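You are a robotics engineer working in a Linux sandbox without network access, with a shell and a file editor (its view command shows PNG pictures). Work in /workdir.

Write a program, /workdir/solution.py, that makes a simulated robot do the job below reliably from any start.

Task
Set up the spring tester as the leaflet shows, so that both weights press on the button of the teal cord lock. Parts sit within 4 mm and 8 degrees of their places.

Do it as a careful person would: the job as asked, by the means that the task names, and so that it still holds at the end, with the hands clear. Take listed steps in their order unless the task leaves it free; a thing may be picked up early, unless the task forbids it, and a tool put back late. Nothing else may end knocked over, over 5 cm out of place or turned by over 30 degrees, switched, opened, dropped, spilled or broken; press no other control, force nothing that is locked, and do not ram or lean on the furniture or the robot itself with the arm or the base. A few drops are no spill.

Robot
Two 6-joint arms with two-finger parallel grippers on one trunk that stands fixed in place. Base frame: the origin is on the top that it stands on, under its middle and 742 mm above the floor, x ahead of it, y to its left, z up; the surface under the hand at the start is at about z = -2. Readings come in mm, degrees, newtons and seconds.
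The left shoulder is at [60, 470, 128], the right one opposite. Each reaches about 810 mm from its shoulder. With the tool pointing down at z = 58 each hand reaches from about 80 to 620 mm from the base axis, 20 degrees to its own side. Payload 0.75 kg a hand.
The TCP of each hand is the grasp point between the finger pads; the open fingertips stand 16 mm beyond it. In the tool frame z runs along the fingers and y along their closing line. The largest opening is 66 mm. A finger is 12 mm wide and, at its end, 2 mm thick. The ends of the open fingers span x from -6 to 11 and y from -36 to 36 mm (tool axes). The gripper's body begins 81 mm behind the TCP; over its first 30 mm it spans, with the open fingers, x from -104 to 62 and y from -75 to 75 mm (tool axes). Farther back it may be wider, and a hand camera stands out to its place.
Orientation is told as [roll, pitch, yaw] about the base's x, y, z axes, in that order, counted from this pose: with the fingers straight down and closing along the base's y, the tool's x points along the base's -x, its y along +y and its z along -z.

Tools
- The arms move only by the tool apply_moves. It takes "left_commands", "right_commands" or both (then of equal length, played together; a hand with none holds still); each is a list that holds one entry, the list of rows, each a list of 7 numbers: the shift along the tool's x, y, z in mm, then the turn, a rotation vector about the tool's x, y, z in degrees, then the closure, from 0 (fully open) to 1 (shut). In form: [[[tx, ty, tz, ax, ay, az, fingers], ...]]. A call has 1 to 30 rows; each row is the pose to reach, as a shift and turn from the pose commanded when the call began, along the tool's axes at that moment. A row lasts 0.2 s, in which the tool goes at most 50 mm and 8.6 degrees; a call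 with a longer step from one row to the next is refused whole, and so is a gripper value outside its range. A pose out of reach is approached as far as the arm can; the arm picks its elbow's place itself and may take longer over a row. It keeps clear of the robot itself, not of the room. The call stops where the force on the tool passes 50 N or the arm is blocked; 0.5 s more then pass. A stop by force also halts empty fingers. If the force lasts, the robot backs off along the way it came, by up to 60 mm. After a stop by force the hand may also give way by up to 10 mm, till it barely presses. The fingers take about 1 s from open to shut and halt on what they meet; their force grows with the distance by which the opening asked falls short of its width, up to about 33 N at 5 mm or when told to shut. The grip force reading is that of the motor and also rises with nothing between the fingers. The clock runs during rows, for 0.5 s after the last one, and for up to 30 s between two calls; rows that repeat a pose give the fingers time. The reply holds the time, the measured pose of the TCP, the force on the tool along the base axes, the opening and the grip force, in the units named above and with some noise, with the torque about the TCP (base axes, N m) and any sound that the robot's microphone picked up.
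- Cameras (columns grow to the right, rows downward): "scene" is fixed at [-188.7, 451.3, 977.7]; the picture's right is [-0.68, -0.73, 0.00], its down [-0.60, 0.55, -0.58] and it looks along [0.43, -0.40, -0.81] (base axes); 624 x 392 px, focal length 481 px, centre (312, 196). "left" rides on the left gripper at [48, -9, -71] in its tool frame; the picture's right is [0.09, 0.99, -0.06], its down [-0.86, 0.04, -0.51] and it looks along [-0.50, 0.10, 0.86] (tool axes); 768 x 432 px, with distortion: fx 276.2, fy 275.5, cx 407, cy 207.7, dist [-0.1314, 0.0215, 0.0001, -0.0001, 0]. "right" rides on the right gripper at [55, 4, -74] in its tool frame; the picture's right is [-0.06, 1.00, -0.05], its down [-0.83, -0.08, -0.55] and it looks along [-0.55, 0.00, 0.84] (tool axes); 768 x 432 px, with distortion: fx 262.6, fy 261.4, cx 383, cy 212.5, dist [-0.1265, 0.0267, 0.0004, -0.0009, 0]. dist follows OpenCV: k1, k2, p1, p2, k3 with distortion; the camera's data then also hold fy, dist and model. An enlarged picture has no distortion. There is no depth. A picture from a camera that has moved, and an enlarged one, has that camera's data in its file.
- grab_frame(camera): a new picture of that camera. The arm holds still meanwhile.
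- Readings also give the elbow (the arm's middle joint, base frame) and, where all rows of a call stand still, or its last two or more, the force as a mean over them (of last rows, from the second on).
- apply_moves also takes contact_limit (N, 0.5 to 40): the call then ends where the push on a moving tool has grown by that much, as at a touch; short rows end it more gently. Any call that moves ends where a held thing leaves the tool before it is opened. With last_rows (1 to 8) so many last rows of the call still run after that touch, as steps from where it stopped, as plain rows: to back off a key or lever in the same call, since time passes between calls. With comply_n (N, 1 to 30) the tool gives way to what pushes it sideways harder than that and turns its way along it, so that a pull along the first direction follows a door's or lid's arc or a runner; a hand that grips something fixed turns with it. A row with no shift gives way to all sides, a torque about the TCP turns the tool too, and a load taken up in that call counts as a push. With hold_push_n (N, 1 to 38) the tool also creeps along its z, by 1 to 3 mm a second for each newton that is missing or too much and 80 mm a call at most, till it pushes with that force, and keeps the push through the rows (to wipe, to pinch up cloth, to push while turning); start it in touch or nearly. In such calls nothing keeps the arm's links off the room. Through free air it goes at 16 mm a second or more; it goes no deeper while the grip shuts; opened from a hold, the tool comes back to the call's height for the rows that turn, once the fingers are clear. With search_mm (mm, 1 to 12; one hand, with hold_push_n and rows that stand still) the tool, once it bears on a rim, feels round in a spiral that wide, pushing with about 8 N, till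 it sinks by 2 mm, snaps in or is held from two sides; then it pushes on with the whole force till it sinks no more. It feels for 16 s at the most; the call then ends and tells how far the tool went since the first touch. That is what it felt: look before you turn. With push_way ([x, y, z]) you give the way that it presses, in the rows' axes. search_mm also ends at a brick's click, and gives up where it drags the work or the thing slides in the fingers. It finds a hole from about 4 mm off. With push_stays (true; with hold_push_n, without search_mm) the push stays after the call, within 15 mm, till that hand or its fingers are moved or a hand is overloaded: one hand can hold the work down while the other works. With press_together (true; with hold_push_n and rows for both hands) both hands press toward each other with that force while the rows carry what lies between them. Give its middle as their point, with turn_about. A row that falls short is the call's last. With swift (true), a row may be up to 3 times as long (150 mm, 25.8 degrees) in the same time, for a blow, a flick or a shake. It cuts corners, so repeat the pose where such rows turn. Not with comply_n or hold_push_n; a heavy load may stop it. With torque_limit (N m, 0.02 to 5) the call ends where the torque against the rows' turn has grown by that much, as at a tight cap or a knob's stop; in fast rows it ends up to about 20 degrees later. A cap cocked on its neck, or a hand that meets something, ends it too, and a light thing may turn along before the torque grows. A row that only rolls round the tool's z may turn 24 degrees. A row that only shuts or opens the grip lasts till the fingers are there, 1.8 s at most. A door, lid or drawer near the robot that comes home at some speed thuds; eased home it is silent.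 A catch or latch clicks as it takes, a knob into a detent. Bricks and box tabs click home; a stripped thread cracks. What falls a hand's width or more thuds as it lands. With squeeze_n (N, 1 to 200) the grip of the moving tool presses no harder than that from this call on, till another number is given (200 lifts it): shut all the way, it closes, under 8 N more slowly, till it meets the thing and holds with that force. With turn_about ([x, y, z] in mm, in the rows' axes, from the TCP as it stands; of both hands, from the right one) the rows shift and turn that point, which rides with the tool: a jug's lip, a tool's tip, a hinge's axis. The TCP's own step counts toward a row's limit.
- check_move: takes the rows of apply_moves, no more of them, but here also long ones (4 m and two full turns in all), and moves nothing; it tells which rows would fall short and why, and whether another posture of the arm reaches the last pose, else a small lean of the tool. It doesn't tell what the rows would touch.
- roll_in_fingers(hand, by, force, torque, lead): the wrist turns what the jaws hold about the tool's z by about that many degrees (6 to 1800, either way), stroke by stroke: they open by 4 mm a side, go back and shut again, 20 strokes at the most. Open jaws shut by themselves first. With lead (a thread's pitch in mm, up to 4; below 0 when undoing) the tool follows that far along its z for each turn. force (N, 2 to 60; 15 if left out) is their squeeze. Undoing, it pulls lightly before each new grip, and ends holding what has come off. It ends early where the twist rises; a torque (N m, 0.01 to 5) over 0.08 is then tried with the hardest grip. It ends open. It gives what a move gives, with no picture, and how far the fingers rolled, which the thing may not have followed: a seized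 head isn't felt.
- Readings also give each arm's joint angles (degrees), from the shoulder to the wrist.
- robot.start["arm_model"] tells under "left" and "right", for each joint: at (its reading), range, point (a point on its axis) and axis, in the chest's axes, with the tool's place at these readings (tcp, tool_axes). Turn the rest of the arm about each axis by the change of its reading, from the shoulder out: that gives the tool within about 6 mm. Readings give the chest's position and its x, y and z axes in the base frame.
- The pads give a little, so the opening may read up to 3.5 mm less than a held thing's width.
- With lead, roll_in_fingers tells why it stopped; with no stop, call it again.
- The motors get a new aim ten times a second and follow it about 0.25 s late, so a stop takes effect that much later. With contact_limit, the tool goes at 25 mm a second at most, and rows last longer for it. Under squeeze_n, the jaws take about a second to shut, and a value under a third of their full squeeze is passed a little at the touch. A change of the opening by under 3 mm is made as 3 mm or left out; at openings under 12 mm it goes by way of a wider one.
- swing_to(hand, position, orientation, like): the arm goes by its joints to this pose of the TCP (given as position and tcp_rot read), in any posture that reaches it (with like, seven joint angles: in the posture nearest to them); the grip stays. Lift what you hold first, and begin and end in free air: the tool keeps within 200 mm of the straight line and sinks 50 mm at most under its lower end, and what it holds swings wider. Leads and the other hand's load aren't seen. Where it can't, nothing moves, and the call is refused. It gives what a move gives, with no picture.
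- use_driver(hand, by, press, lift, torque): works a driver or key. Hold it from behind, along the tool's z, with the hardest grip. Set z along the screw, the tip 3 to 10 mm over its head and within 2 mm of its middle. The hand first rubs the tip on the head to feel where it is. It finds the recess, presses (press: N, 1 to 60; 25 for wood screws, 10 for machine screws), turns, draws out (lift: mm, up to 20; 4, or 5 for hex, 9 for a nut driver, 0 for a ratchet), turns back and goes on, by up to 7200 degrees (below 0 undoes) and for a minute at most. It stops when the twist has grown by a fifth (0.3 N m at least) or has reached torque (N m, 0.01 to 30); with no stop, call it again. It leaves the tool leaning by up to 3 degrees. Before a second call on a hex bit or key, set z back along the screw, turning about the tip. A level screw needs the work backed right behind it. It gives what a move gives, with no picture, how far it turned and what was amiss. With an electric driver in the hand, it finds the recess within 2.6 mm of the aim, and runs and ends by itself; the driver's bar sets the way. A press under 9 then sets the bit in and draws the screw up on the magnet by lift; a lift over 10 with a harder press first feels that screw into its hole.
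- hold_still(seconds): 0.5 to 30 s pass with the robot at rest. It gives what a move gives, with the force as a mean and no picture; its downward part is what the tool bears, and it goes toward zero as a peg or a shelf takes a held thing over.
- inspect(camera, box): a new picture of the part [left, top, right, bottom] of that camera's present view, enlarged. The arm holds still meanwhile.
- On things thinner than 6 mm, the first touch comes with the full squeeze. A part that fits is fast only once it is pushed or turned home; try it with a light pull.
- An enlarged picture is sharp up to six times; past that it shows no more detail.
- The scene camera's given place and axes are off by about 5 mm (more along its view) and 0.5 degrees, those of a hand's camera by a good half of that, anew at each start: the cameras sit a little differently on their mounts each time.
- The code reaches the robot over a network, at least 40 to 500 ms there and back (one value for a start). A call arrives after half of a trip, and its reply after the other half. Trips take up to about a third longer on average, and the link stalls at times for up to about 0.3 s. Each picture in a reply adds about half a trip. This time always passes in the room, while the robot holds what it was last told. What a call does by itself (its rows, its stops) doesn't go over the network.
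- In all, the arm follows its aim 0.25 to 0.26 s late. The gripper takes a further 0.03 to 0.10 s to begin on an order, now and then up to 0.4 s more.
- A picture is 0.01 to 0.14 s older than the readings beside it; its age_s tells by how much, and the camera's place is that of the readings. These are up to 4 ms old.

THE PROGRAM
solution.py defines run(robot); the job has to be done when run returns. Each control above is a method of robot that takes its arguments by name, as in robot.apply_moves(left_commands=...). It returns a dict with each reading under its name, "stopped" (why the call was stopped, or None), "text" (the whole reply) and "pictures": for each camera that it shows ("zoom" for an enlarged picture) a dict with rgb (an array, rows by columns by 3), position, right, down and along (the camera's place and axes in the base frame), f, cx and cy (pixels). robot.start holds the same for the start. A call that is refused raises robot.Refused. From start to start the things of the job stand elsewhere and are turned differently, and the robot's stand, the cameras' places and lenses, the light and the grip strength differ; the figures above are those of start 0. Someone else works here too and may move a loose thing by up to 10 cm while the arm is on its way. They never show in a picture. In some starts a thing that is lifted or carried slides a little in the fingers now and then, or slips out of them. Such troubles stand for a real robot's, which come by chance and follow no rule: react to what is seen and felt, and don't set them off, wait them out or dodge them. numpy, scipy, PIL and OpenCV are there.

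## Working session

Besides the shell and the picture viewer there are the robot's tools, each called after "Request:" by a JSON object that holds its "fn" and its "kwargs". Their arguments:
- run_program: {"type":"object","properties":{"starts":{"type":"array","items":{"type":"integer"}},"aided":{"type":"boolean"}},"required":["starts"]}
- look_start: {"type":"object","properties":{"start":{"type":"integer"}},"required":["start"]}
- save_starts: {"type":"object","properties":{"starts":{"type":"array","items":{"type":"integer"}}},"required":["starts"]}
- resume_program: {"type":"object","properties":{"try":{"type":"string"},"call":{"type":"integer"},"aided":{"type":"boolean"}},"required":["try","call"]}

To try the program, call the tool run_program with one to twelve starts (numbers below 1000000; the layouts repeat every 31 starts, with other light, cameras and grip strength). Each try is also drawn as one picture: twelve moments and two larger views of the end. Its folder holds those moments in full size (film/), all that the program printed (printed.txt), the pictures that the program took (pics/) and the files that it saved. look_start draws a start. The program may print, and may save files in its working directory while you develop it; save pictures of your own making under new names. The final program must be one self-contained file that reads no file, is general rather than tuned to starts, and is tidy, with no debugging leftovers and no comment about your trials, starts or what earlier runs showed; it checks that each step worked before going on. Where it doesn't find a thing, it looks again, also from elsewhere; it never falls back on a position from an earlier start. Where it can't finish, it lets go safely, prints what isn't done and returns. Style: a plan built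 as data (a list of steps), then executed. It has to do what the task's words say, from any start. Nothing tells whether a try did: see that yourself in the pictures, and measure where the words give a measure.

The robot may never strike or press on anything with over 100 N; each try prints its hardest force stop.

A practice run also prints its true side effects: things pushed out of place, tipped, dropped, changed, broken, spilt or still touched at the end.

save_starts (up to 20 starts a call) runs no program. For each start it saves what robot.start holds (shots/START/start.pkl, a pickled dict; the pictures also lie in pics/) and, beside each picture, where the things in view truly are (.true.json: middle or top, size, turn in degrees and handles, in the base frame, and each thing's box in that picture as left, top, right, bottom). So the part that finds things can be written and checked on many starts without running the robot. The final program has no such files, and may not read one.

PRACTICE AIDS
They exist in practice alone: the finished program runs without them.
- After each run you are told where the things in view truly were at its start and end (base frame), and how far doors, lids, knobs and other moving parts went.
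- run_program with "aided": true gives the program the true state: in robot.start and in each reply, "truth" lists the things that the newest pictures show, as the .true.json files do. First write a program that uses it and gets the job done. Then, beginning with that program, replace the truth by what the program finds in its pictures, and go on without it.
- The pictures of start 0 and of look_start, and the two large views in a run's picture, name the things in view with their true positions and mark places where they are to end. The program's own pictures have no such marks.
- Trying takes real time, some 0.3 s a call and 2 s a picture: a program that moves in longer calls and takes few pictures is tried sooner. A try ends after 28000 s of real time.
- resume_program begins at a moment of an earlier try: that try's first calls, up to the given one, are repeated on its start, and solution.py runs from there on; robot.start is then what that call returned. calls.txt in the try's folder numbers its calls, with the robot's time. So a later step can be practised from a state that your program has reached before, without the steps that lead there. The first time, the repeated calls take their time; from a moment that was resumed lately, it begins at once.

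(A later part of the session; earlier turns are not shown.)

```bash
cd /workdir; ls; ls runs | tail -30; ls runs/046_start2029; cat runs/046_start2029/printed.txt; wc -l src/*.py; md5sum solution.py
```

```text
build.sh
debug.txt
dev
pics
runs
shots
solution.py
src
start0
tools
v
042_start1056
042_start1066
042_start1074
042_start1082
042_start1118
042_start25
043_start25
044_start169
044_start83
045_start2015
045_start2016
045_start2017
045_start2018
045_start2019
045_start2020
045_start2021
045_start2022
045_start2023
045_start2024
045_start2025
046_start2026
046_start2027
046_start2028
046_start2029
046_start2030
046_start2031
046_start2032
046_start2033
046_start2034
046_start2035
calls.txt
film
film.png
pics
printed.txt
solution.py
nest into the base's pocket: the base is nowhere to be seen
nest into the base's pocket: the base is nowhere to be seen
nest into the base's pocket: the base is nowhere to be seen
nest into the base's pocket: the base is nowhere to be seen
nest into the base's pocket: the base is nowhere to be seen
nest into the base's pocket: the left arm stopped: stopped in row 9 (left hand): the held thing left the tool; the commanded pose is now the measured one
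nest into the base's pocket: the left arm stopped: stopped in row 10 (left hand): the held thing left the tool; the commanded pose is now the measured one
lay the part down: the fingers do not hold the nest
Not done: nest into the base's pocket; cord lock into the nest, button up; first post into the base; second post into the base; bridge onto the posts; push rod through the bridge; first weight onto the rod; second weight onto the rod; check the tester from the side; take both hands away
   96 src/a_geom.py
  229 src/b_arm.py
  202 src/c_shapes.py
  177 src/d_vision.py
  229 src/e_world.py
  525 src/f_job.py
 1458 total
4a259e63083b3d8f3d92e9ba1bfbf40a  solution.py
```

```bash
cd /workdir; cat src/e_world.py src/f_job.py
```

```text
# ---------------------------------------------------------------- what is where, and how to get there

PINCH = np.array([3.0, 0, 14.5])  # the gripping point between the fingertips
SPARE = 10.0  # how much wider than a thing the fingers open
Move = namedtuple("Move", "cost arm tool width goal")


def leaning(tilts):
    """Tool poses that point down and lean, with the camera's side low for positive tilts."""
    return frame(turns_about(1, -np.asarray(tilts, float)) @ TOOL_DOWN)


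def aloft(tools, rise, kind):
    """Tool poses that much higher, from which the camera sees past a held thing."""
    aside = np.maximum(kind.aside[0], kind.aside[1] * tools[..., 2:3, 0])
    return shift(rise * Z - aside * unit(tools[..., :3, 0] * (1, 1, 0))) @ tools


HOLDS = leaning(np.arange(-135, 136, 7.5)) @ shift(-PINCH)


class World:
    def __init__(self, arms):
        self.arms, self.workers = arms, []  # both arms, and those that are calibrated
        self.things = [Thing(kind) for kind in (BASE, RACK, BRIDGE, WEIGHT, WEIGHT, ROD, NEST, POST, POST, LOCK)]
        self.base, self.rack, self.rod = (self.loose(kind)[0] for kind in (BASE, RACK, ROD))
        self.table = 0.0
        self.shunned = []  # arms and postures in which the present step has failed
        self.seen, self.bare = np.zeros((2, *MAP.shape[:2]), bool)
        # Until the table has been looked over, tall things may stand anywhere and leaflets all along the back.
        self.room, self.mapped = np.zeros(MAP.shape[:2]), False
        self.leaflets = [shift((380, y, 0)) for y in (-420, 0, 420)]

    def loose(self, kind):
        return [thing for thing in self.things if thing.kind is kind and thing.seat is None]

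    def known(self):
        return [thing for thing in self.things if thing.score]

    def solids(self, *but):
        return [(TRUNK, np.eye(4))] + [(thing.shape, thing.pose) for thing in self.known() if thing not in but]

    def rivals(self, kind, pose):
        """The things, known to lie at a pose, that could be mistaken for one of a kind."""
        return [thing for thing in self.known() if kind in STEEL and thing.kind in STEEL and thing.seat is None
                and norm((thing.middle() - carry(pose, kind.shape.middle))[:2]) < 1.3 * thing.kind.size + 3]

    def is_mistaken(self, kind, pose):
        """Whether what looks like a loose part is a fitted one, or a picture on a leaflet."""
        middle = carry(pose, kind.shape.middle)
        fitted = [carry(holder.pose, place) for holder in self.things for other, place in holder.bears if other is kind]
        return (any(norm(place - middle) < 12 for place in fitted)
                or self.mapped and any(LEAFLET.gap(carry(inverse(leaflet), middle)) < -3 for leaflet in self.leaflets))

    def note(self, thing, sighting):
        thing.pose, thing.score = sighting.pose, sighting.score
        if thing is self.base and self.rod.seat is not None:
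            self.rod.pose = thing.pose @ self.rod.seat
        elif thing.seat is not None:
            thing.seat = inverse(self.base.pose) @ thing.pose

    def attach(self, thing, holder, x, z):
        """From now on a fitted part counts as a piece of its holder; the rod, which sways, stays apart."""
        if thing is self.rod:
            thing.seat = inverse(holder.pose) @ thing.pose
        else:
            holder.kind = replace(holder.kind, shape=holder.shape.joined(thing.shape, x, z))
            holder.bears.append((thing.kind, thing.shape.middle + (x, 0, z)))
            self.things.remove(thing)

    def top_at(self, place, kind):
        """The height of what a thing would lie on at a place: the table, or a larger flat thing."""
        return self.table + max([0] + [
            thing.kind.deck for thing in self.known() if thing.shape.lines and thing.kind.size > kind.size + 5
            and thing.shape.gap(carry(inverse(thing.pose), (*place[:2], self.table + 7))) < 0])

    def map_table(self, view):
        tints, covered = view.from_above(self.table)
        covered[covered] = view.shows(MAP[covered] + self.table * Z, self.solids())
        self.seen |= covered
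        self.bare |= covered & (blurred(is_table(*tints[:2]), 3) > 0.7)

    def map_obstacles(self):
        """Finds the two leaflets by their front feet; whatever else covers the table counts as clutter."""
        bare, covered = self.bare.astype(np.float32), (self.seen & ~self.bare).astype(np.float32)
        around = box(*[np.arange(-95, 96) * CELL] * 2, [0]).reshape(191, 191, 3)
        yaws, merits = np.arange(-40, 41, 2.0), []
        for yaw in yaws:
            depth, side, _ = np.moveaxis(around @ turn(yaw * Z), 2, 0)
            front, foot, under = (((abs(side) < 210) & (depth > a) & (depth < b)).astype(np.float32)
                                  for a, b in ((-15, 0), (0, 15), (6, 180)))
            merits.append(np.minimum(cv2.filter2D(bare, -1, front), cv2.filter2D(covered, -1, foot))
                          - cv2.filter2D(bare, -1, foot + 0.3 * under) - 0.5 * cv2.filter2D(covered, -1, front))
        merits = np.array(merits) * (abs(MAP[..., 0] - 430) < 150)
        self.leaflets = []
        while len(self.leaflets) < 2 and merits.max() > 60:
            best, row, column = np.unravel_index(merits.argmax(), merits.shape)
            self.leaflets.append(frame(turn(yaws[best] * Z), MAP[row, column] + self.table * Z))
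            merits *= abs(MAP[..., 1] - MAP[row, column, 1]) > 390
        clutter = (blurred(covered, 5) > 0.7) | (blurred(self.seen, 40) < 0.05)
        for shape, pose in self.solids():
            for z in (5, 38):
                clutter &= shape.gap(carry(inverse(pose), MAP + (self.table + z) * Z)) > 14
        self.room, self.mapped = CELL * cv2.distanceTransform(np.uint8(~clutter), cv2.DIST_L2, 5), True

    def gaps(self, arm, q, hand, *but, now=False):
        """How far the arm stays from each obstacle (rows) in each posture (columns).

        The other hand counts where it is `now`, or else at its home, to which it will have gone.
        """
        centres, radii = arm.body(q, hand)
        cells = np.clip((centres[..., :2] - MAP[0, 0, :2]) / CELL + 0.5, 0, np.array(MAP.shape[:2]) - 1).astype(int)
        height, clutter = centres[..., 2] - self.table, 42 if self.mapped else 100
        room = self.room[cells[..., 0], cells[..., 1]]
        gaps = [height + 3, -FENCE.gap(centres), np.maximum(room - 4, height - clutter)]
        for shape, pose in (*self.solids(*but), *[(LEAFLET, pose) for pose in self.leaflets],
                            *[(HAND, other.tool() if now else other.home) for other in self.arms if other is not arm]):
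            local = carry(inverse(pose), centres)
            gap = norm(local - shape.middle, axis=-1) - shape.radius
            close = gap < radii + 30
            gap[close] = shape.gap(local[close])
            gaps.append(gap)
        return (np.array(gaps) - radii).min(-1)

    def strain(self, arm, tools, hand, *but, margin=12.0):
        """How awkward and how cramped tool poses are; infinite for those that can't be taken."""
        q = arm.solve(tools)
        slack = np.minimum(q - LOWEST, HIGHEST - q)
        possible = (slack > 0).all(-1) & (tools[..., 2, 2] < -0.1)
        q, slack, tools = q[possible], slack[possible], tools[possible]
        gaps = self.gaps(arm, q, hand, *but)
        cramped = np.maximum(1 - gaps / margin, 0) ** 2 + 2 * np.maximum(1 - 6 * gaps / margin, 0) ** 2
        cramped[gaps < -2] = np.inf
        awkward = (np.maximum(1 - slack / 20, 0) ** 2).sum(1) + (q[:, 3] / 150) ** 2 + (q[:, 5] / 220) ** 2
        awkward += (np.maximum(38 - q[:, 2], 0) / 10) ** 2  # a stretched arm aims badly
        awkward += sum(2 * np.exp(-(norm(q - posture, axis=1) / 25) ** 2)
                       for failed, posture in self.shunned if failed is arm)
        cost = np.full(possible.shape, np.inf)
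        cost[possible] = cramped.sum(0) + awkward + 2 * (tools[:, 2, 0] + 0.2) ** 2 + 10 * tools[:, 2, 1] ** 2
        return cost

    def vantages(self, arm, points, distance, hand, *but):
        """Tool poses from which the camera looks at one of the points past the fingertips, and their costs.

        Where the arm reaches only a few, the camera also looks sideways and from farther off.
        """
        facing = shift(np.reshape(points, (-1, 1, 1, 3))) @ ANY_SPIN[::2, None] @ leaning([-30, -10, 10, 30])
        for sideways, least in ((0, 0), (0.3, 260), (0.3, 320), (0.4, 380), (0.4, 440)):
            rays = max(distance, least) * unit(box([-0.27], np.unique(sideways * np.arange(-2, 3)), [1]))
            tools = (facing.reshape(-1, 1, 4, 4) @ shift(-arm.mount[:3, 3] - rays)).reshape(-1, 4, 4)
            costs = self.strain(arm, tools, hand, *but, margin=40.0)
            if (costs < 4).sum() >= 8:
                break
        return tools[costs < 4], costs[costs < 4]

    def route(self, arm, goal, hand, *but):
        """Closely spaced postures that lead to a tool pose clear of everything, or None."""
        start, end = arm.q, arm.solve(goal)
        wanted = np.minimum(self.gaps(arm, np.array([start, end]), hand, *but, now=True).min(1) - 1, 20)
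        lowest = min(arm.tool()[2, 3], goal[2, 3])
        if norm((goal - arm.tool())[:2, 3]) > 50 or abs(end - start).max() > 30:
            lowest = self.table + 110 + hand[:, 2].max()
        best = (-np.inf, None)
        detours = itertools.product((0, 40, 90, 140, 190), (0, 60, 130, 200, -61), *[(0, -35, -80)] * 2)
        for rise, inward, *ends in sorted(detours, key=norm):
            first, last = arm.raised(start, lowest + rise, ends[0]), arm.raised(end, lowest + rise, ends[1])
            corners = [start, first, arm.raised((first + last) / 2, lowest + rise, inward), last, end]
            way = np.vstack([np.linspace(a, b, 30) for a, b in zip(corners, corners[1:])])
            gaps = self.gaps(arm, way, hand, *but, now=True).min(1)
            if (gaps >= wanted).all():
                return way
            best = max(best, ((gaps - np.minimum(wanted - 2, 4)).min(), way), key=lambda option: option[0])
        return best[1] if best[0] >= 0 else None

    def access(self, arm, tools, width, thing, rise):
        """The cost of coming down onto tool poses from that much higher."""
        hand = hand_balls(min(width + SPARE, WIDEST))
        costs = self.strain(arm, tools, hand, thing)
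        for higher in (shift(rise / 2 * Z) @ tools, shift(rise * Z) @ tools, aloft(tools, rise, thing.kind)):
            possible = np.isfinite(costs)
            costs[possible] = np.maximum(costs[possible], self.strain(arm, higher[possible], hand, thing))
        return costs

    def holds(self, thing, pose, rise=30.0, travel=0.0):
        """For each arm, grip and tilt: the best tool pose for holding a thing at a pose, and its cost."""
        shape = (len(self.workers), len(thing.kind.grips), len(HOLDS))
        tools, costs = np.zeros((*shape, 4, 4)), np.zeros(shape)
        for (i, arm), (j, (grip, width)) in itertools.product(enumerate(self.workers), enumerate(thing.kind.grips)):
            options = pose @ np.array(thing.kind.spins)[:, None] @ nudge(grip) @ HOLDS
            cost = self.access(arm, options, width, thing, rise) + 0.2 * j + grip[3] / 30
            cost += travel * arm.travel(options)
            tools[i, j], costs[i, j] = options[cost.argmin(0), range(len(HOLDS))], cost.min(0)
        return tools, costs

    def free_poses(self, thing):
        """Ways to lay a thing down on clear stretches of the table."""
        places = MAP[::6, ::6].reshape(-1, 3) + self.table * Z
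        gaps = [shape.gap(carry(inverse(pose), places + z * Z)) for shape, pose in self.solids(thing) for z in (5, 38)]
        room = np.min([(self.room * self.bare)[::6, ::6].ravel(), *gaps], 0)
        merit = np.minimum(room, 80) - 0.15 * norm(places - (230, 0, 0), axis=1)
        merit[room <= thing.shape.radius + 8] = -np.inf
        for _ in range(7):
            if np.isfinite(merit.max()):
                place = places[merit.argmax()]
                merit[norm(places - place, axis=1) < 70] = -np.inf
                for rest in thing.kind.parks:
                    stands = abs(turn(rest)[2, 2]) > 0.99 and not thing.shape.lines
                    for yaw in range(0, 360, 360 if stands else 45):
                        yield thing.kind.lying(rest, yaw, place)

    def plan(self, thing, goal, rise, travel):
        """The best way to take a thing to its goal, or else to a place on the table that leads on to it."""
        tools, taking = self.holds(thing, thing.pose, travel=travel)
        placing = self.holds(thing, goal, rise)
        placing = placing[1] + 60 * placing[0][..., 2, 0] ** 4

        def best(costs, pose):
            arm, grip, tilt = np.unravel_index(costs.argmin(), costs.shape)
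            return Move(costs.min(), self.workers[arm], tools[arm, grip, tilt], thing.kind.grips[grip][1], pose)

        moves = [best(taking + placing, None)]
        if moves[0].cost > 6:
            relays = [(pose, self.holds(thing, pose)[1] + 1.5) for pose in self.free_poses(thing)]
            for _ in range(3):
                placing = np.min([placing] + [there + (there + placing).min() for _, there in relays], 0)
            moves += [best(taking + there + (there + placing).min(), pose) for pose, there in relays]
        return min(moves, key=lambda move: move.cost)


# ---------------------------------------------------------------- the job

# How far a thing may be from where it is expected: three shifts and three turns.
UNCALIBRATED = (12, 12, 12, 3, 3, 6)
SPOTTED = (6, 6, 4, 1, 1, 8)
FALLEN = (6, 6, 5, 4, 4, 8)
KNOWN = (3, 3, 4, 0.6, 0.6, 3)
SWAYING = (3, 3, 3, 2, 2, 1)
JUST_SEEN = (1, 1, 0.5, 0.1, 0.1, 0.5)
SEATED = (1.5, 1.5, 3, 2, 2, 2)
HELD_FAST = (1, 0.7, 1, 0.5, 1, 0.5)
SLIPPED = (2.5, 0.7, 2.5, 1, 4, 1)
# How far an arm may be from its readings: six joint angles, then the camera's shifts and turns.
ARM_DOUBT = np.array([1.5, 0.5, 0.5, 4, 1.5, 1.7, 2.5, 2.5, 2.5, 0.25, 0.25, 0.25])
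# The least scores of a thing: where it is expected, after a long search, and at first sight.
CONFIRMED, LIKELY, SURE = 0.33, 0.48, 0.58


def score_of(sighting):
    return sighting.score


class Job:
    def __init__(self, robot):
        self.robot = robot
        self.arms = [Arm(robot, "left"), Arm(robot, "right")]
        self.world = World(self.arms)
        self.arm = self.arms[0]  # the one at work; the other waits at its side
        self.aimed = (self.arm, self.arm.q)  # where it was last sent
        self.kind, self.holder, self.seat, self.depth = None, None, None, 0.0  # the fitting at hand
        self.held, self.grip, self.width = None, None, 0.0  # the thing in the fingers, its pose in the tool, its width
        self.origin, self.relay = None, None  # where it was picked up, and where it is to lie for a better hold

    # ---- moving

    def hand(self):
        """Balls that fill the working hand and what it holds."""
< truncated lines 267-451 >
...(values):
            adopt(values)
            return np.concatenate([values[:24], [values[26] / 10]] + [
                weight @ as_six(inverse(world.base.pose @ pivot) @ arm.tool(q) @ arm.mount @ seen @ pivot)
                for arm, q, seen, pivot, weight in records])

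        values = np.concatenate([np.zeros(24), sighting.pose[:3, 3], [heading(sighting.pose[:3, 0])]])
        world.workers = [arm for arm in self.arms
                         if len(world.vantages(arm, world.base.middle(), 230, self.hand())[0]) >= 8]
        for arm in sorted(world.workers, key=lambda arm: arm is not self.arm):
            self.use(arm)
            visited = []
            for distance in (320, 260, *[230] * 12):
                tools, costs = world.vantages(arm, world.base.middle(), distance, self.hand())
                novelty = [norm((arm.solve(tools) - q) * (1, 1, 1, 1, 1, 0.4), axis=1) for q in visited]
                self.visit(tools, np.min(novelty or [0], 0) / 25 - costs)
                visited.append(arm.q)
                sighting = self.spot_base(self.look())
                if sighting:
                    pivot = inverse(sighting.pose) @ shift(carry(sighting.pose, BASE.shape.middle))
                    spread = inverse(sighting.certainty) + np.diag([0.16] * 3 + [0.06] * 3)
                    weight = np.linalg.cholesky(inverse(spread)).T
                    records.append((arm, arm.q, inverse(arm.tool() @ arm.mount) @ sighting.pose, pivot, weight))
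                    values = least_squares(misfit, values, loss="soft_l1", f_scale=2.0, ftol=1e-4).x
                    adopt(values)
                    world.table = values[26]
                    errors = norm(misfit(values)[25:].reshape(-1, 6), axis=1)
                    if sum(error < 6 for error, record in zip(errors, records) if record[0] is arm) >= 8:
                        break
            else:
                raise Trouble(f"the {arm.side} hand's views of the base disagree")

    def survey(self):
        """Finds all the parts and the obstacles."""
        earlier = defaultdict(list)
        for number, (view, unseen) in enumerate(self.sweep(self.world.workers)):
            self.scan(view, number // 4 - 2, earlier)
            self.world.map_table(view)
            if unseen < 0.04 and all(thing.score for thing in self.world.things):
                break
        self.world.map_obstacles()

    # ---- handling

    def hover(self, thing, tool):
        """The pose straight above a grasp from which the fingertips are clear of the thing."""
        return shift((carry(thing.pose, thing.shape.corners)[:, 2].max() - carry(tool, PINCH)[2] + 22) * Z) @ tool

    def goal(self):
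        return self.holder.pose @ self.seat

    def choose(self, travel):
        """The part to fetch and the way to take it. One that lies at the seat comes first."""
        parts = self.world.loose(self.kind)
        if not all(thing.score for thing in parts):
            self.seek(min(parts, key=score_of))
        parts = [thing for thing in parts if norm((thing.middle() - self.goal()[:3, 3])[:2]) < 60] or parts
        thing, move = min(((thing, self.world.plan(thing, self.goal(), self.depth + 15, travel)) for thing in parts),
                          key=lambda option: option[1].cost)
        if not np.isfinite(move.cost):
            thing.score = 0.0
            raise Trouble(f"no hand can get at the {thing.kind.name}")
        return thing, move

    def approach(self):
        """Brings a hand over a part, looking and planning again until the plan holds from close by."""
        world, looks = self.world, 0
        for _ in range(7):
            thing, move = self.choose(travel=0.002 * max(looks ** 3, 1))
            above = self.hover(thing, move.tool)
            if looks and move.arm is self.arm and abs(as_six(inverse(self.arm.tool()) @ above)).max() < 9:
                return thing, move
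            self.use(move.arm)
            if abs(self.arm.opening - move.width - SPARE) > 3:
                self.arm.fingers(move.width + SPARE)
            self.go(above)
            looks += 1
            if not self.sight(thing, KNOWN):
                thing.score, looks = 0.0, 0
            for other in world.things:
                if looks and other is not thing and other.score and other.seat is None and other.shape.gap(
                        carry(inverse(other.pose) @ move.tool, PINCH)) < move.width / 2 + 25:
                    self.sight(other, KNOWN)
        raise Trouble(f"the {thing.kind.name} is not where it is seen from afar")

    def take(self, thing, move):
        arm, above = self.arm, self.hover(thing, move.tool)
        arm.settle(above, within=1.2)
        arm.line(move.tool, step=6)
        arm.settle(move.tool, within=0.7)
        arm.fingers(move.width - 2, rows=5)
        arm.fingers(0)
        self.held, self.grip, self.width = thing, inverse(arm.tool()) @ thing.pose, move.width
        self.origin, self.relay = thing.pose, move.goal
        self.check_grip()
        arm.load = thing.kind.weight
        self.rise(above[2, 3] - move.tool[2, 3])
        self.measure_grip()

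    def check_grip(self):
        if not -4 < self.arm.opening - self.width < 1.5:
            raise Trouble(f"the fingers do not hold the {self.held.kind.name}")

    def measure_grip(self):
        """Sees how the held thing sits in the fingers now."""
        self.check_grip()
        thing = self.held
        view = self.look(thing.shape, self.arm.tool() @ self.grip)
        pivot = self.arm.tool() @ shift(PINCH)

        def slipped(x, z, tip, doubt=SLIPPED):
            pose = pivot @ nudge(np.array([x, 0, z, 0, tip, 0])) @ inverse(pivot) @ thing.pose
            return view.locate(thing.kind, pose, pivot, doubt, self.world.solids(thing))

        sighting = slipped(0, 0, 0, HELD_FAST)
        for slips in (box([0], [0], (0, -8, 8)), box((-7, 0, 7), (-7, 0, 7), range(-45, 46, 15))):
            sighting = max([sighting, *itertools.starmap(slipped, slips)], key=lambda sighting: sighting.support)
            if sighting.score > LIKELY:
                break
        if sighting.score < CONFIRMED:
            raise Trouble(f"the {thing.kind.name} can't be made out in the fingers")
        thing.pose, self.grip = sighting.pose, inverse(self.arm.tool()) @ sighting.pose

    def tool_for(self, goal, rise):
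        """Among the like poses of the held thing at a goal, the one that suits the arm best."""
        poses = goal @ np.array(self.held.kind.spins)
        tools = poses @ inverse(self.grip)
        costs = self.world.access(self.arm, tools, self.width, self.held, rise) + 0.001 * self.arm.travel(tools)
        return poses[costs.argmin()], costs.min()

    def release(self):
        """Opens the fingers and draws them up clear of what they held."""
        arm, thing = self.arm, self.held
        thing.pose, self.held, arm.load = arm.tool() @ self.grip, None, 0.0
        arm.fingers(self.width + SPARE, rows=4)
        self.rise((self.hover(thing, arm.tool()) - arm.tool())[2, 3])

    def wiggle(self, tool):
        """Circles round a pose under a light push, so that chamfers can draw the held thing in."""
        phase = np.linspace(0, 1, 22)
        circle = 1.5 * np.sin(np.pi * phase)[:, None] * turns_about(2, 900 * phase)[..., 0]
        self.arm.follow(self.arm.solve(shift(circle) @ tool), press=3.0)

    def lower(self, tool_at, heights):
        """Steps down through heights until something holds the hand up, and tells the height reached."""
        for height in heights:
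            self.arm.line(tool_at(height), step=4)
            lag = (self.arm.tool() - tool_at(height))[2, 3]
            if lag > 4.5:
                break
        return height + lag

    def put_down(self, goal):
        pose, _ = self.tool_for(goal, 30)
        self.go(shift(30 * Z) @ pose @ inverse(self.grip))
        self.measure_grip()
        tool = pose @ inverse(self.grip)
        self.lower(lambda height: shift(height * Z) @ tool, np.arange(12, -20, -2.5))
        self.release()

    def insert(self):
        """Lines the held thing up by eye over its seat, and lowers it in."""
        arm, thing, base, holder, depth = self.arm, self.held, self.world.base, self.holder, self.depth
        for _ in range(3):
            pose, cost = self.tool_for(self.goal(), depth + 15)
            if not np.isfinite(cost):
                self.set_aside()
                raise Trouble(f"the {thing.kind.name} can't reach its seat as it is held")
            before = holder.pose
            self.go(aloft(pose @ inverse(self.grip), depth + 15, thing.kind))
            if not self.sight(holder, KNOWN if holder is base else SWAYING):
                self.seek(base)
            elif norm((holder.pose - before)[:3, 3]) < 10:
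                break
        else:
            raise Trouble(f"the {holder.kind.name} is not where it is seen from afar")
        seat = inverse(before) @ pose

        def tool_at(height):
            return holder.pose @ shift((height + thing.kind.short) * Z) @ seat @ inverse(self.grip)

        self.measure_grip()
        arm.line(tool_at(depth + 15), step=8, free=True)
        arm.line(tool_at(depth + 5), step=4, free=True)
        if holder is base:
            self.sight(base, JUST_SEEN)
        self.measure_grip()
        mating = box((-42, 42) if thing.kind is BRIDGE else [0], [0], [0])
        arm.settle(tool_at(depth + 2.5), within=0.6, points=carry(self.grip, mating), tries=8)
        heights = np.array([*np.arange(depth, max(depth - 7, 0.5), -2), *np.arange(depth - 11, 3, -7), -0.5])
        height = self.lower(tool_at, heights)
        for _ in range(2):
            if height > 1.8:
                self.wiggle(tool_at(height - 1))
                height = self.lower(tool_at, heights[heights < height - 2])
        if height > 3:
            arm.line(tool_at(depth + 6), step=4)
            raise Trouble(f"the {thing.kind.name} caught on the rim")
        self.release()
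        self.rise(max(tool_at(depth + 10)[2, 3] - arm.tool()[2, 3], 1))
        self.sight(holder, JUST_SEEN if holder is base else SWAYING)
        thing.pose = holder.pose @ seat

    def is_seated(self, thing):
        error = inverse(self.goal()) @ thing.pose
        off = carry(error, thing.shape.middle) - thing.shape.middle
        return norm(off[:2]) < 3 and abs(off[2]) < 3.5 and min(
            angle_between(error[:3, 2], spin[:3, 2]) for spin in thing.kind.spins) < 6

    def fit(self, kind, x, z, depth):
        """Fetches a part, lowers it by `depth` to its place on the base or the rod, and sees that it sits there."""
        world, thing = self.world, self.held
        self.kind, self.seat, self.depth = kind, shift((x, 0, z)), depth
        self.holder = world.rod if kind is WEIGHT else world.base
        for _ in range(6):
            if self.held is None:
                thing, move = self.approach()
                if self.is_seated(thing):
                    break
                self.take(thing, move)
            if self.relay is not None:
                self.put_down(self.relay)
                continue
            self.insert()
            if self.sight(thing, SEATED) and self.is_seated(thing):
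                break
        else:
            raise Trouble(f"the {kind.name} is not seen in its seat")
        world.attach(thing, self.holder, x, z)

    def check_tester(self):
        """Looks in under the bridge: the cord lock has to be there, with the loaded rod standing on its button."""
        world, base, rod = self.world, self.world.base, self.world.rod
        lock = carry(base.pose, box((-2, 0, 2), (-2, 0, 2), range(33, 42)))
        tools, costs = world.vantages(self.arm, lock[-1], 230, self.hand())
        across = unit((tools @ self.arm.mount)[:, :3, 3] - lock[-1]) @ base.pose[:3, 1]
        self.visit(tools, 30 * abs(across) - costs)
        if not (self.sight(base, KNOWN) and self.sight(rod, SEATED)) or abs(rod.seat[2, 3] - 42) > 3.5:
            raise Trouble("the loaded rod is not seen at the button's height")
        view = self.look(base.shape, base.pose)
        if LOCK.colour(*view.at(view.tints, view.project(lock)).T).mean() < 0.15:
            raise Trouble("the cord lock is not seen under the rod")

    def set_aside(self):
        """Lays what the hand holds down on a clear stretch of the table, or else where it came from."""
        if self.held:
            options = [self.tool_for(pose, 30) for pose in self.world.free_poses(self.held)]
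            pose, cost = min(options, key=lambda option: option[1], default=(None, np.inf))
            self.put_down(pose if np.isfinite(cost) else self.origin)

    def recover(self, failures):
        """Draws the hand up. It opens if it has lost what it held, and gives up a hold that keeps failing."""
        self.world.shunned.append(self.aimed)
        if self.held and not -4 < self.arm.opening - self.width < 1.5:
            self.held.pose, self.held.score = self.arm.tool() @ self.grip, 0.0
            self.held, self.arm.load = None, 0.0
            self.arm.fingers(min(max(self.arm.opening, self.width) + SPARE, WIDEST))
        if self.arm.tool()[2, 3] < 220:
            self.rise(40)
        if failures % 3 == 0:
            self.set_aside()


Step = namedtuple("Step", "name action details", defaults=[()])
PLAN = [
    Step("raise both hands", Job.park_both),
    Step("measure the arms against the base", Job.calibrate),
    Step("find the parts", Job.survey),
    Step("nest into the base's pocket", Job.fit, (NEST, 0, 12, 6)),
    Step("cord lock into the nest, button up", Job.fit, (LOCK, 0, 20, 8)),
    Step("first post into the base", Job.fit, (POST, -42, 8.5, 9.5)),
    Step("second post into the base", Job.fit, (POST, 42, 8.5, 9.5)),
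    Step("bridge onto the posts", Job.fit, (BRIDGE, 0, 58, 9.5)),
    Step("push rod through the bridge", Job.fit, (ROD, 0, 43.5, 28.5)),
    Step("first weight onto the rod", Job.fit, (WEIGHT, 0, 41, 50)),
    Step("second weight onto the rod", Job.fit, (WEIGHT, 0, 59, 32)),
    Step("check the tester from the side", Job.check_tester),
    Step("take both hands away", Job.park_both),
]


def attempt(job, step, tries=7):
    """Does a step, recovering and trying again where it fails, and tells whether it worked."""
    job.world.shunned.clear()
    for number in range(tries):
        try:
            if number:
                job.recover(number)
            step.action(job, *step.details)
            return True
        except (Trouble, job.robot.Refused) as trouble:
            print(f"{step.name}: {trouble}")
    return False


def run(robot):
    job = Job(robot)
    for number, step in enumerate(PLAN):
        if not attempt(job, step):
            attempt(job, Step("lay the part down", Job.set_aside), 2)
            attempt(job, PLAN[-1], 2)
            print("Not done: " + "; ".join(step.name for step in PLAN[number:]))
            return
    print("The spring tester is set up.")
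```

```bash
cd /workdir; sed -n 28,225p src/f_job.py
```

```text
        self.arm = self.arms[0]  # the one at work; the other waits at its side
        self.aimed = (self.arm, self.arm.q)  # where it was last sent
        self.kind, self.holder, self.seat, self.depth = None, None, None, 0.0  # the fitting at hand
        self.held, self.grip, self.width = None, None, 0.0  # the thing in the fingers, its pose in the tool, its width
        self.origin, self.relay = None, None  # where it was picked up, and where it is to lie for a better hold

    # ---- moving

    def hand(self):
        """Balls that fill the working hand and what it holds."""
        if self.held is None:
            return hand_balls(self.arm.opening)
        points = carry(self.grip, self.held.shape.edges(100 * X, 12)[0])
        return np.vstack([hand_balls(self.width), np.insert(points, 3, 3.0, axis=1)])

    def go(self, tool):
        self.aimed = (self.arm, self.arm.solve(tool))
        way = self.world.route(self.arm, tool, self.hand(), self.held)
        if way is None:
            raise Trouble(f"the {self.arm.side} arm has no clear way")
        self.arm.glide(way)
        if norm((self.arm.tool() - tool)[:3, 3]) > 15:
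            raise Trouble(f"the {self.arm.side} arm fell short of its goal")

    def visit(self, tools, merits):
        """Goes to the best of some tool poses that there is a clear way to, and tells which it is."""
        for best in np.argsort(-merits)[:8]:
            if self.world.route(self.arm, tools[best], self.hand(), self.held) is not None:
                self.go(tools[best])
                return best
        raise Trouble(f"the {self.arm.side} hand has no room to look from")

    def rise(self, height):
        start = self.arm.tool()
        self.arm.follow(np.array([self.arm.raised(self.arm.q, start[2, 3] + up)
                                  for up in height * np.linspace(0, 1, int(height / 6) + 3)[1:] ** 1.5]))

    def use(self, arm):
        if arm is not self.arm:
            self.go(self.arm.home)
            self.arm = arm

    def park_both(self):
        for arm in sorted(self.arms, key=lambda arm: -arm.tool()[2, 3]):
            self.arm = arm
            arm.bend_elbow()
            self.go(arm.home)

    # ---- looking

    def look(self, shape=None, pose=None, margin=12):
        """A picture from the working hand: enlarged round a shape, or whole."""
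        arm, points = self.arm, None
        arm.come_to_rest()
        if shape is not None:
            points = (carry(pose, shape.corners)[:, None] + box(*[(-margin, margin)] * 2, [0])).reshape(-1, 3)
        picture = self.robot.inspect(camera=arm.side, box=arm.window(points))["pictures"]["zoom"]
        if self.held:
            self.held.pose = arm.tool() @ self.grip
        view = View(picture, arm.tool() @ arm.mount, (finger_shape(arm.opening), arm.tool()), arm.greens)
        if shape is None:
            view.sample_green()
        return view

    def sight(self, thing, doubt):
        """Measures a thing where it is expected, and tells whether it is there."""
        view, others, sightings = self.look(thing.shape, thing.pose), self.world.solids(thing), []
        for farther in np.outer((0, -1, 1), doubt[2] * unit(thing.middle() - view.camera[:3, 3])):
            sightings.append(view.locate(thing.kind, shift(farther) @ thing.pose, shift(thing.middle()), doubt, others))
            if sightings[0].score > SURE:
                break
        sighting = max(sightings, key=score_of)
        if sighting.score > CONFIRMED:
            self.world.note(thing, sighting)
        return sighting.score > CONFIRMED

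    def suspects(self, view, kind, yaws=(0, 180)):
        """For each place in a whole picture where a thing of a kind may be, its possible poses, marked if fallen."""
        world = self.world
        seats = [self.goal(), shift(self.depth * Z) @ self.goal()] if kind is self.kind else []
        if kind is POST and world.rack.score:
            seats += list(world.rack.pose @ shift(RACK_HOLES))
        for pose in seats:
            if view.shows(carry(pose, np.outer((0.3, 1), kind.shape.height * Z))).all():
                yield [(pose, False)]
        for place, yaw in itertools.islice(view.patches(kind, world.table + kind.deck - 3), 4):
            lift = world.top_at(place, kind) - world.table
            place = place + world.table * Z + lift * (view.camera[:3, 3] - place) / view.camera[2, 3]
            yield [(kind.lying(rest, yaw + more, place), number > 0) for number, rest in enumerate(kind.rests)
                   for more in (yaws if abs(turn(rest)[0, 2]) > 0.1 else kind.headings)]

    def examine(self, kind, guesses, doubt):
        """The best fit among the guesses at one place, in an enlarged picture."""
        view = self.look(kind.shape, guesses[0][0], 20)
        others = self.world.solids(*self.world.loose(kind))
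        sightings = []
        for guess, fallen in guesses:
            pose = guess
            for _ in range(2):
                pivot = shift(carry(pose, kind.shape.middle))
                sighting = view.locate(kind, pose, pivot, FALLEN if fallen else doubt, others)
                pose = sighting.pose
                if sighting.score < 0.15:
                    break
            score = sighting.score * (0.85 if fallen else 1) * min(1, sighting.share / 0.55) + 0.12 * kind.plain
            afloat = carry(pose, kind.shape.corners)[:, 2].min() - carry(guess, kind.shape.corners)[:, 2].min()
            sightings.append(sighting._replace(score=score - (afloat / (9 * doubt[2])) ** 2))
        return max(sightings, key=score_of)

    def scan(self, view, effort, earlier):
        """Looks in a whole picture for what is missing.

        Effort 1 tries more poses; effort 2 also takes poorer fits, the `earlier` ones of this search included.
        """
        world = self.world
        yaws, least = range(0, 360, 180 if effort < 1 else 30), SURE if effort < 2 else LIKELY
        for kind in dict.fromkeys(thing.kind for thing in world.things if not thing.score):
            earlier[kind] += [self.examine(kind, guesses, SPOTTED) for guesses in self.suspects(view, kind, yaws)
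                              if all(rival.score < 0.7 for rival in world.rivals(kind, guesses[0][0]))]
            for sighting in sorted(earlier[kind], key=score_of, reverse=True):
                missing = [thing for thing in world.loose(kind) if not thing.score]
                rivals = world.rivals(kind, sighting.pose)
                convincing = sighting.score > max([least, *map(score_of, rivals)])
                if missing and convincing and not world.is_mistaken(kind, sighting.pose):
                    world.note(missing[0], sighting)
                    for rival in rivals:
                        rival.score = 0.0

    def sweep(self, arms, near=None):
        """Yields whole pictures, each of where most is still unseen, and the share that has never been seen."""
        world = self.world
        places = box(range(40, 560, 20), range(-480, 450, 20), [world.table])
        places = places[TRUNK.gap(places) > 10]
        need, fresh = np.ones(len(places)), np.ones(len(places), bool)
        if near is not None:
            need = 0.003 + np.exp(-(norm((places - near)[:, :2], axis=1) / 110) ** 2)
        aims = box(range(100, 500, 75), range(-350, 351, 100), [world.table])
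        choices = []
        for arm in arms:
            tools, costs = world.vantages(arm, aims, 370, self.hand(), self.held)
            cameras = tools @ arm.mount
            rays = places - cameras[:, None, :3, 3]
            right, down, along = np.moveaxis(rays @ cameras[:, :3, :3], 2, 0)
            tips = carry(inverse(arm.mount), carry(self.grip, self.held.shape.corners) if self.held else [PINCH])
            wide, high = arm.lens["cx"] / arm.lens["f"], arm.lens["cy"] / arm.lens["f"]
            sees = ((abs(right) < 0.8 * wide * along) & (down > -0.78 * high * along)
                    & (down < (min(tips[:, 1] / tips[:, 2]) - 0.1) * along) & (unit(rays)[..., 2] < -0.76))
            choices.append((arm, tools, costs, sees))
        for _ in range(24):
            gains = [sees @ need / (4 + costs + 0.005 * arm.travel(tools) + 3 * (arm is not self.arm))
                     for arm, tools, costs, sees in choices]
            which = np.argmax([gain.max(initial=0) for gain in gains])
            arm, tools, costs, sees = choices[which]
            self.use(arm)
            if not self.held and arm.opening < WIDEST - 5:
                arm.fingers(WIDEST)
            best = self.visit(tools, gains[which])
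            need[sees[best]] *= 0.1
            fresh &= ~sees[best]
            costs += 4 * (norm((tools - tools[best])[:, :3, 3], axis=1) < 60)
            yield self.look(), fresh.mean()

    def seek(self, thing):
        """Searches for a thing and its like, first round where it was last seen."""
        alike, earlier = self.world.loose(thing.kind), defaultdict(list)
        for lost in alike + [self.world.rack] * (thing.kind is POST):
            lost.score = 0.0
        arms = [self.arm] if self.held else self.world.workers
        for number, (view, _) in enumerate(self.sweep(arms, None if thing.pose is None else thing.middle())):
            self.scan(view, number // 3, earlier)
            if (all if number < 12 else any)(lost.score for lost in alike):
                return
        raise Trouble(f"the {thing.kind.name} is nowhere to be seen")

    def spot_base(self, view):
        sightings = [self.examine(BASE, guesses, UNCALIBRATED) for guesses in self.suspects(view, BASE)]
        return max((sighting for sighting in sightings if sighting.score > 0.55), key=score_of, default=None)

    def calibrate(self):
        """Learns the joints' and cameras' errors and the table's height by viewing the base from many sides.

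        An arm that is too far off for that takes no part in the job.
        """
        world, records = self.world, []
        sighting = next(filter(None, (self.spot_base(view) for view, _ in self.sweep(self.arms, 200 * X))), None)
        if sighting is None:
            raise Trouble("the base is nowhere to be seen")
        world.note(world.base, sighting)

        def adopt(values):
            for arm, errors in zip(self.arms, values[:24].reshape(2, 12) * ARM_DOUBT):
                arm.offsets, arm.mount = errors[:6], arm.told_mount @ nudge(errors[6:])
            world.base.pose = frame(turn(values[27] * Z), values[24:27])

        def misfit(values):
            adopt(values)
            return np.concatenate([values[:24], [values[26] / 10]] + [
                weight @ as_six(inverse(world.base.pose @ pivot) @ arm.tool(q) @ arm.mount @ seen @ pivot)
```

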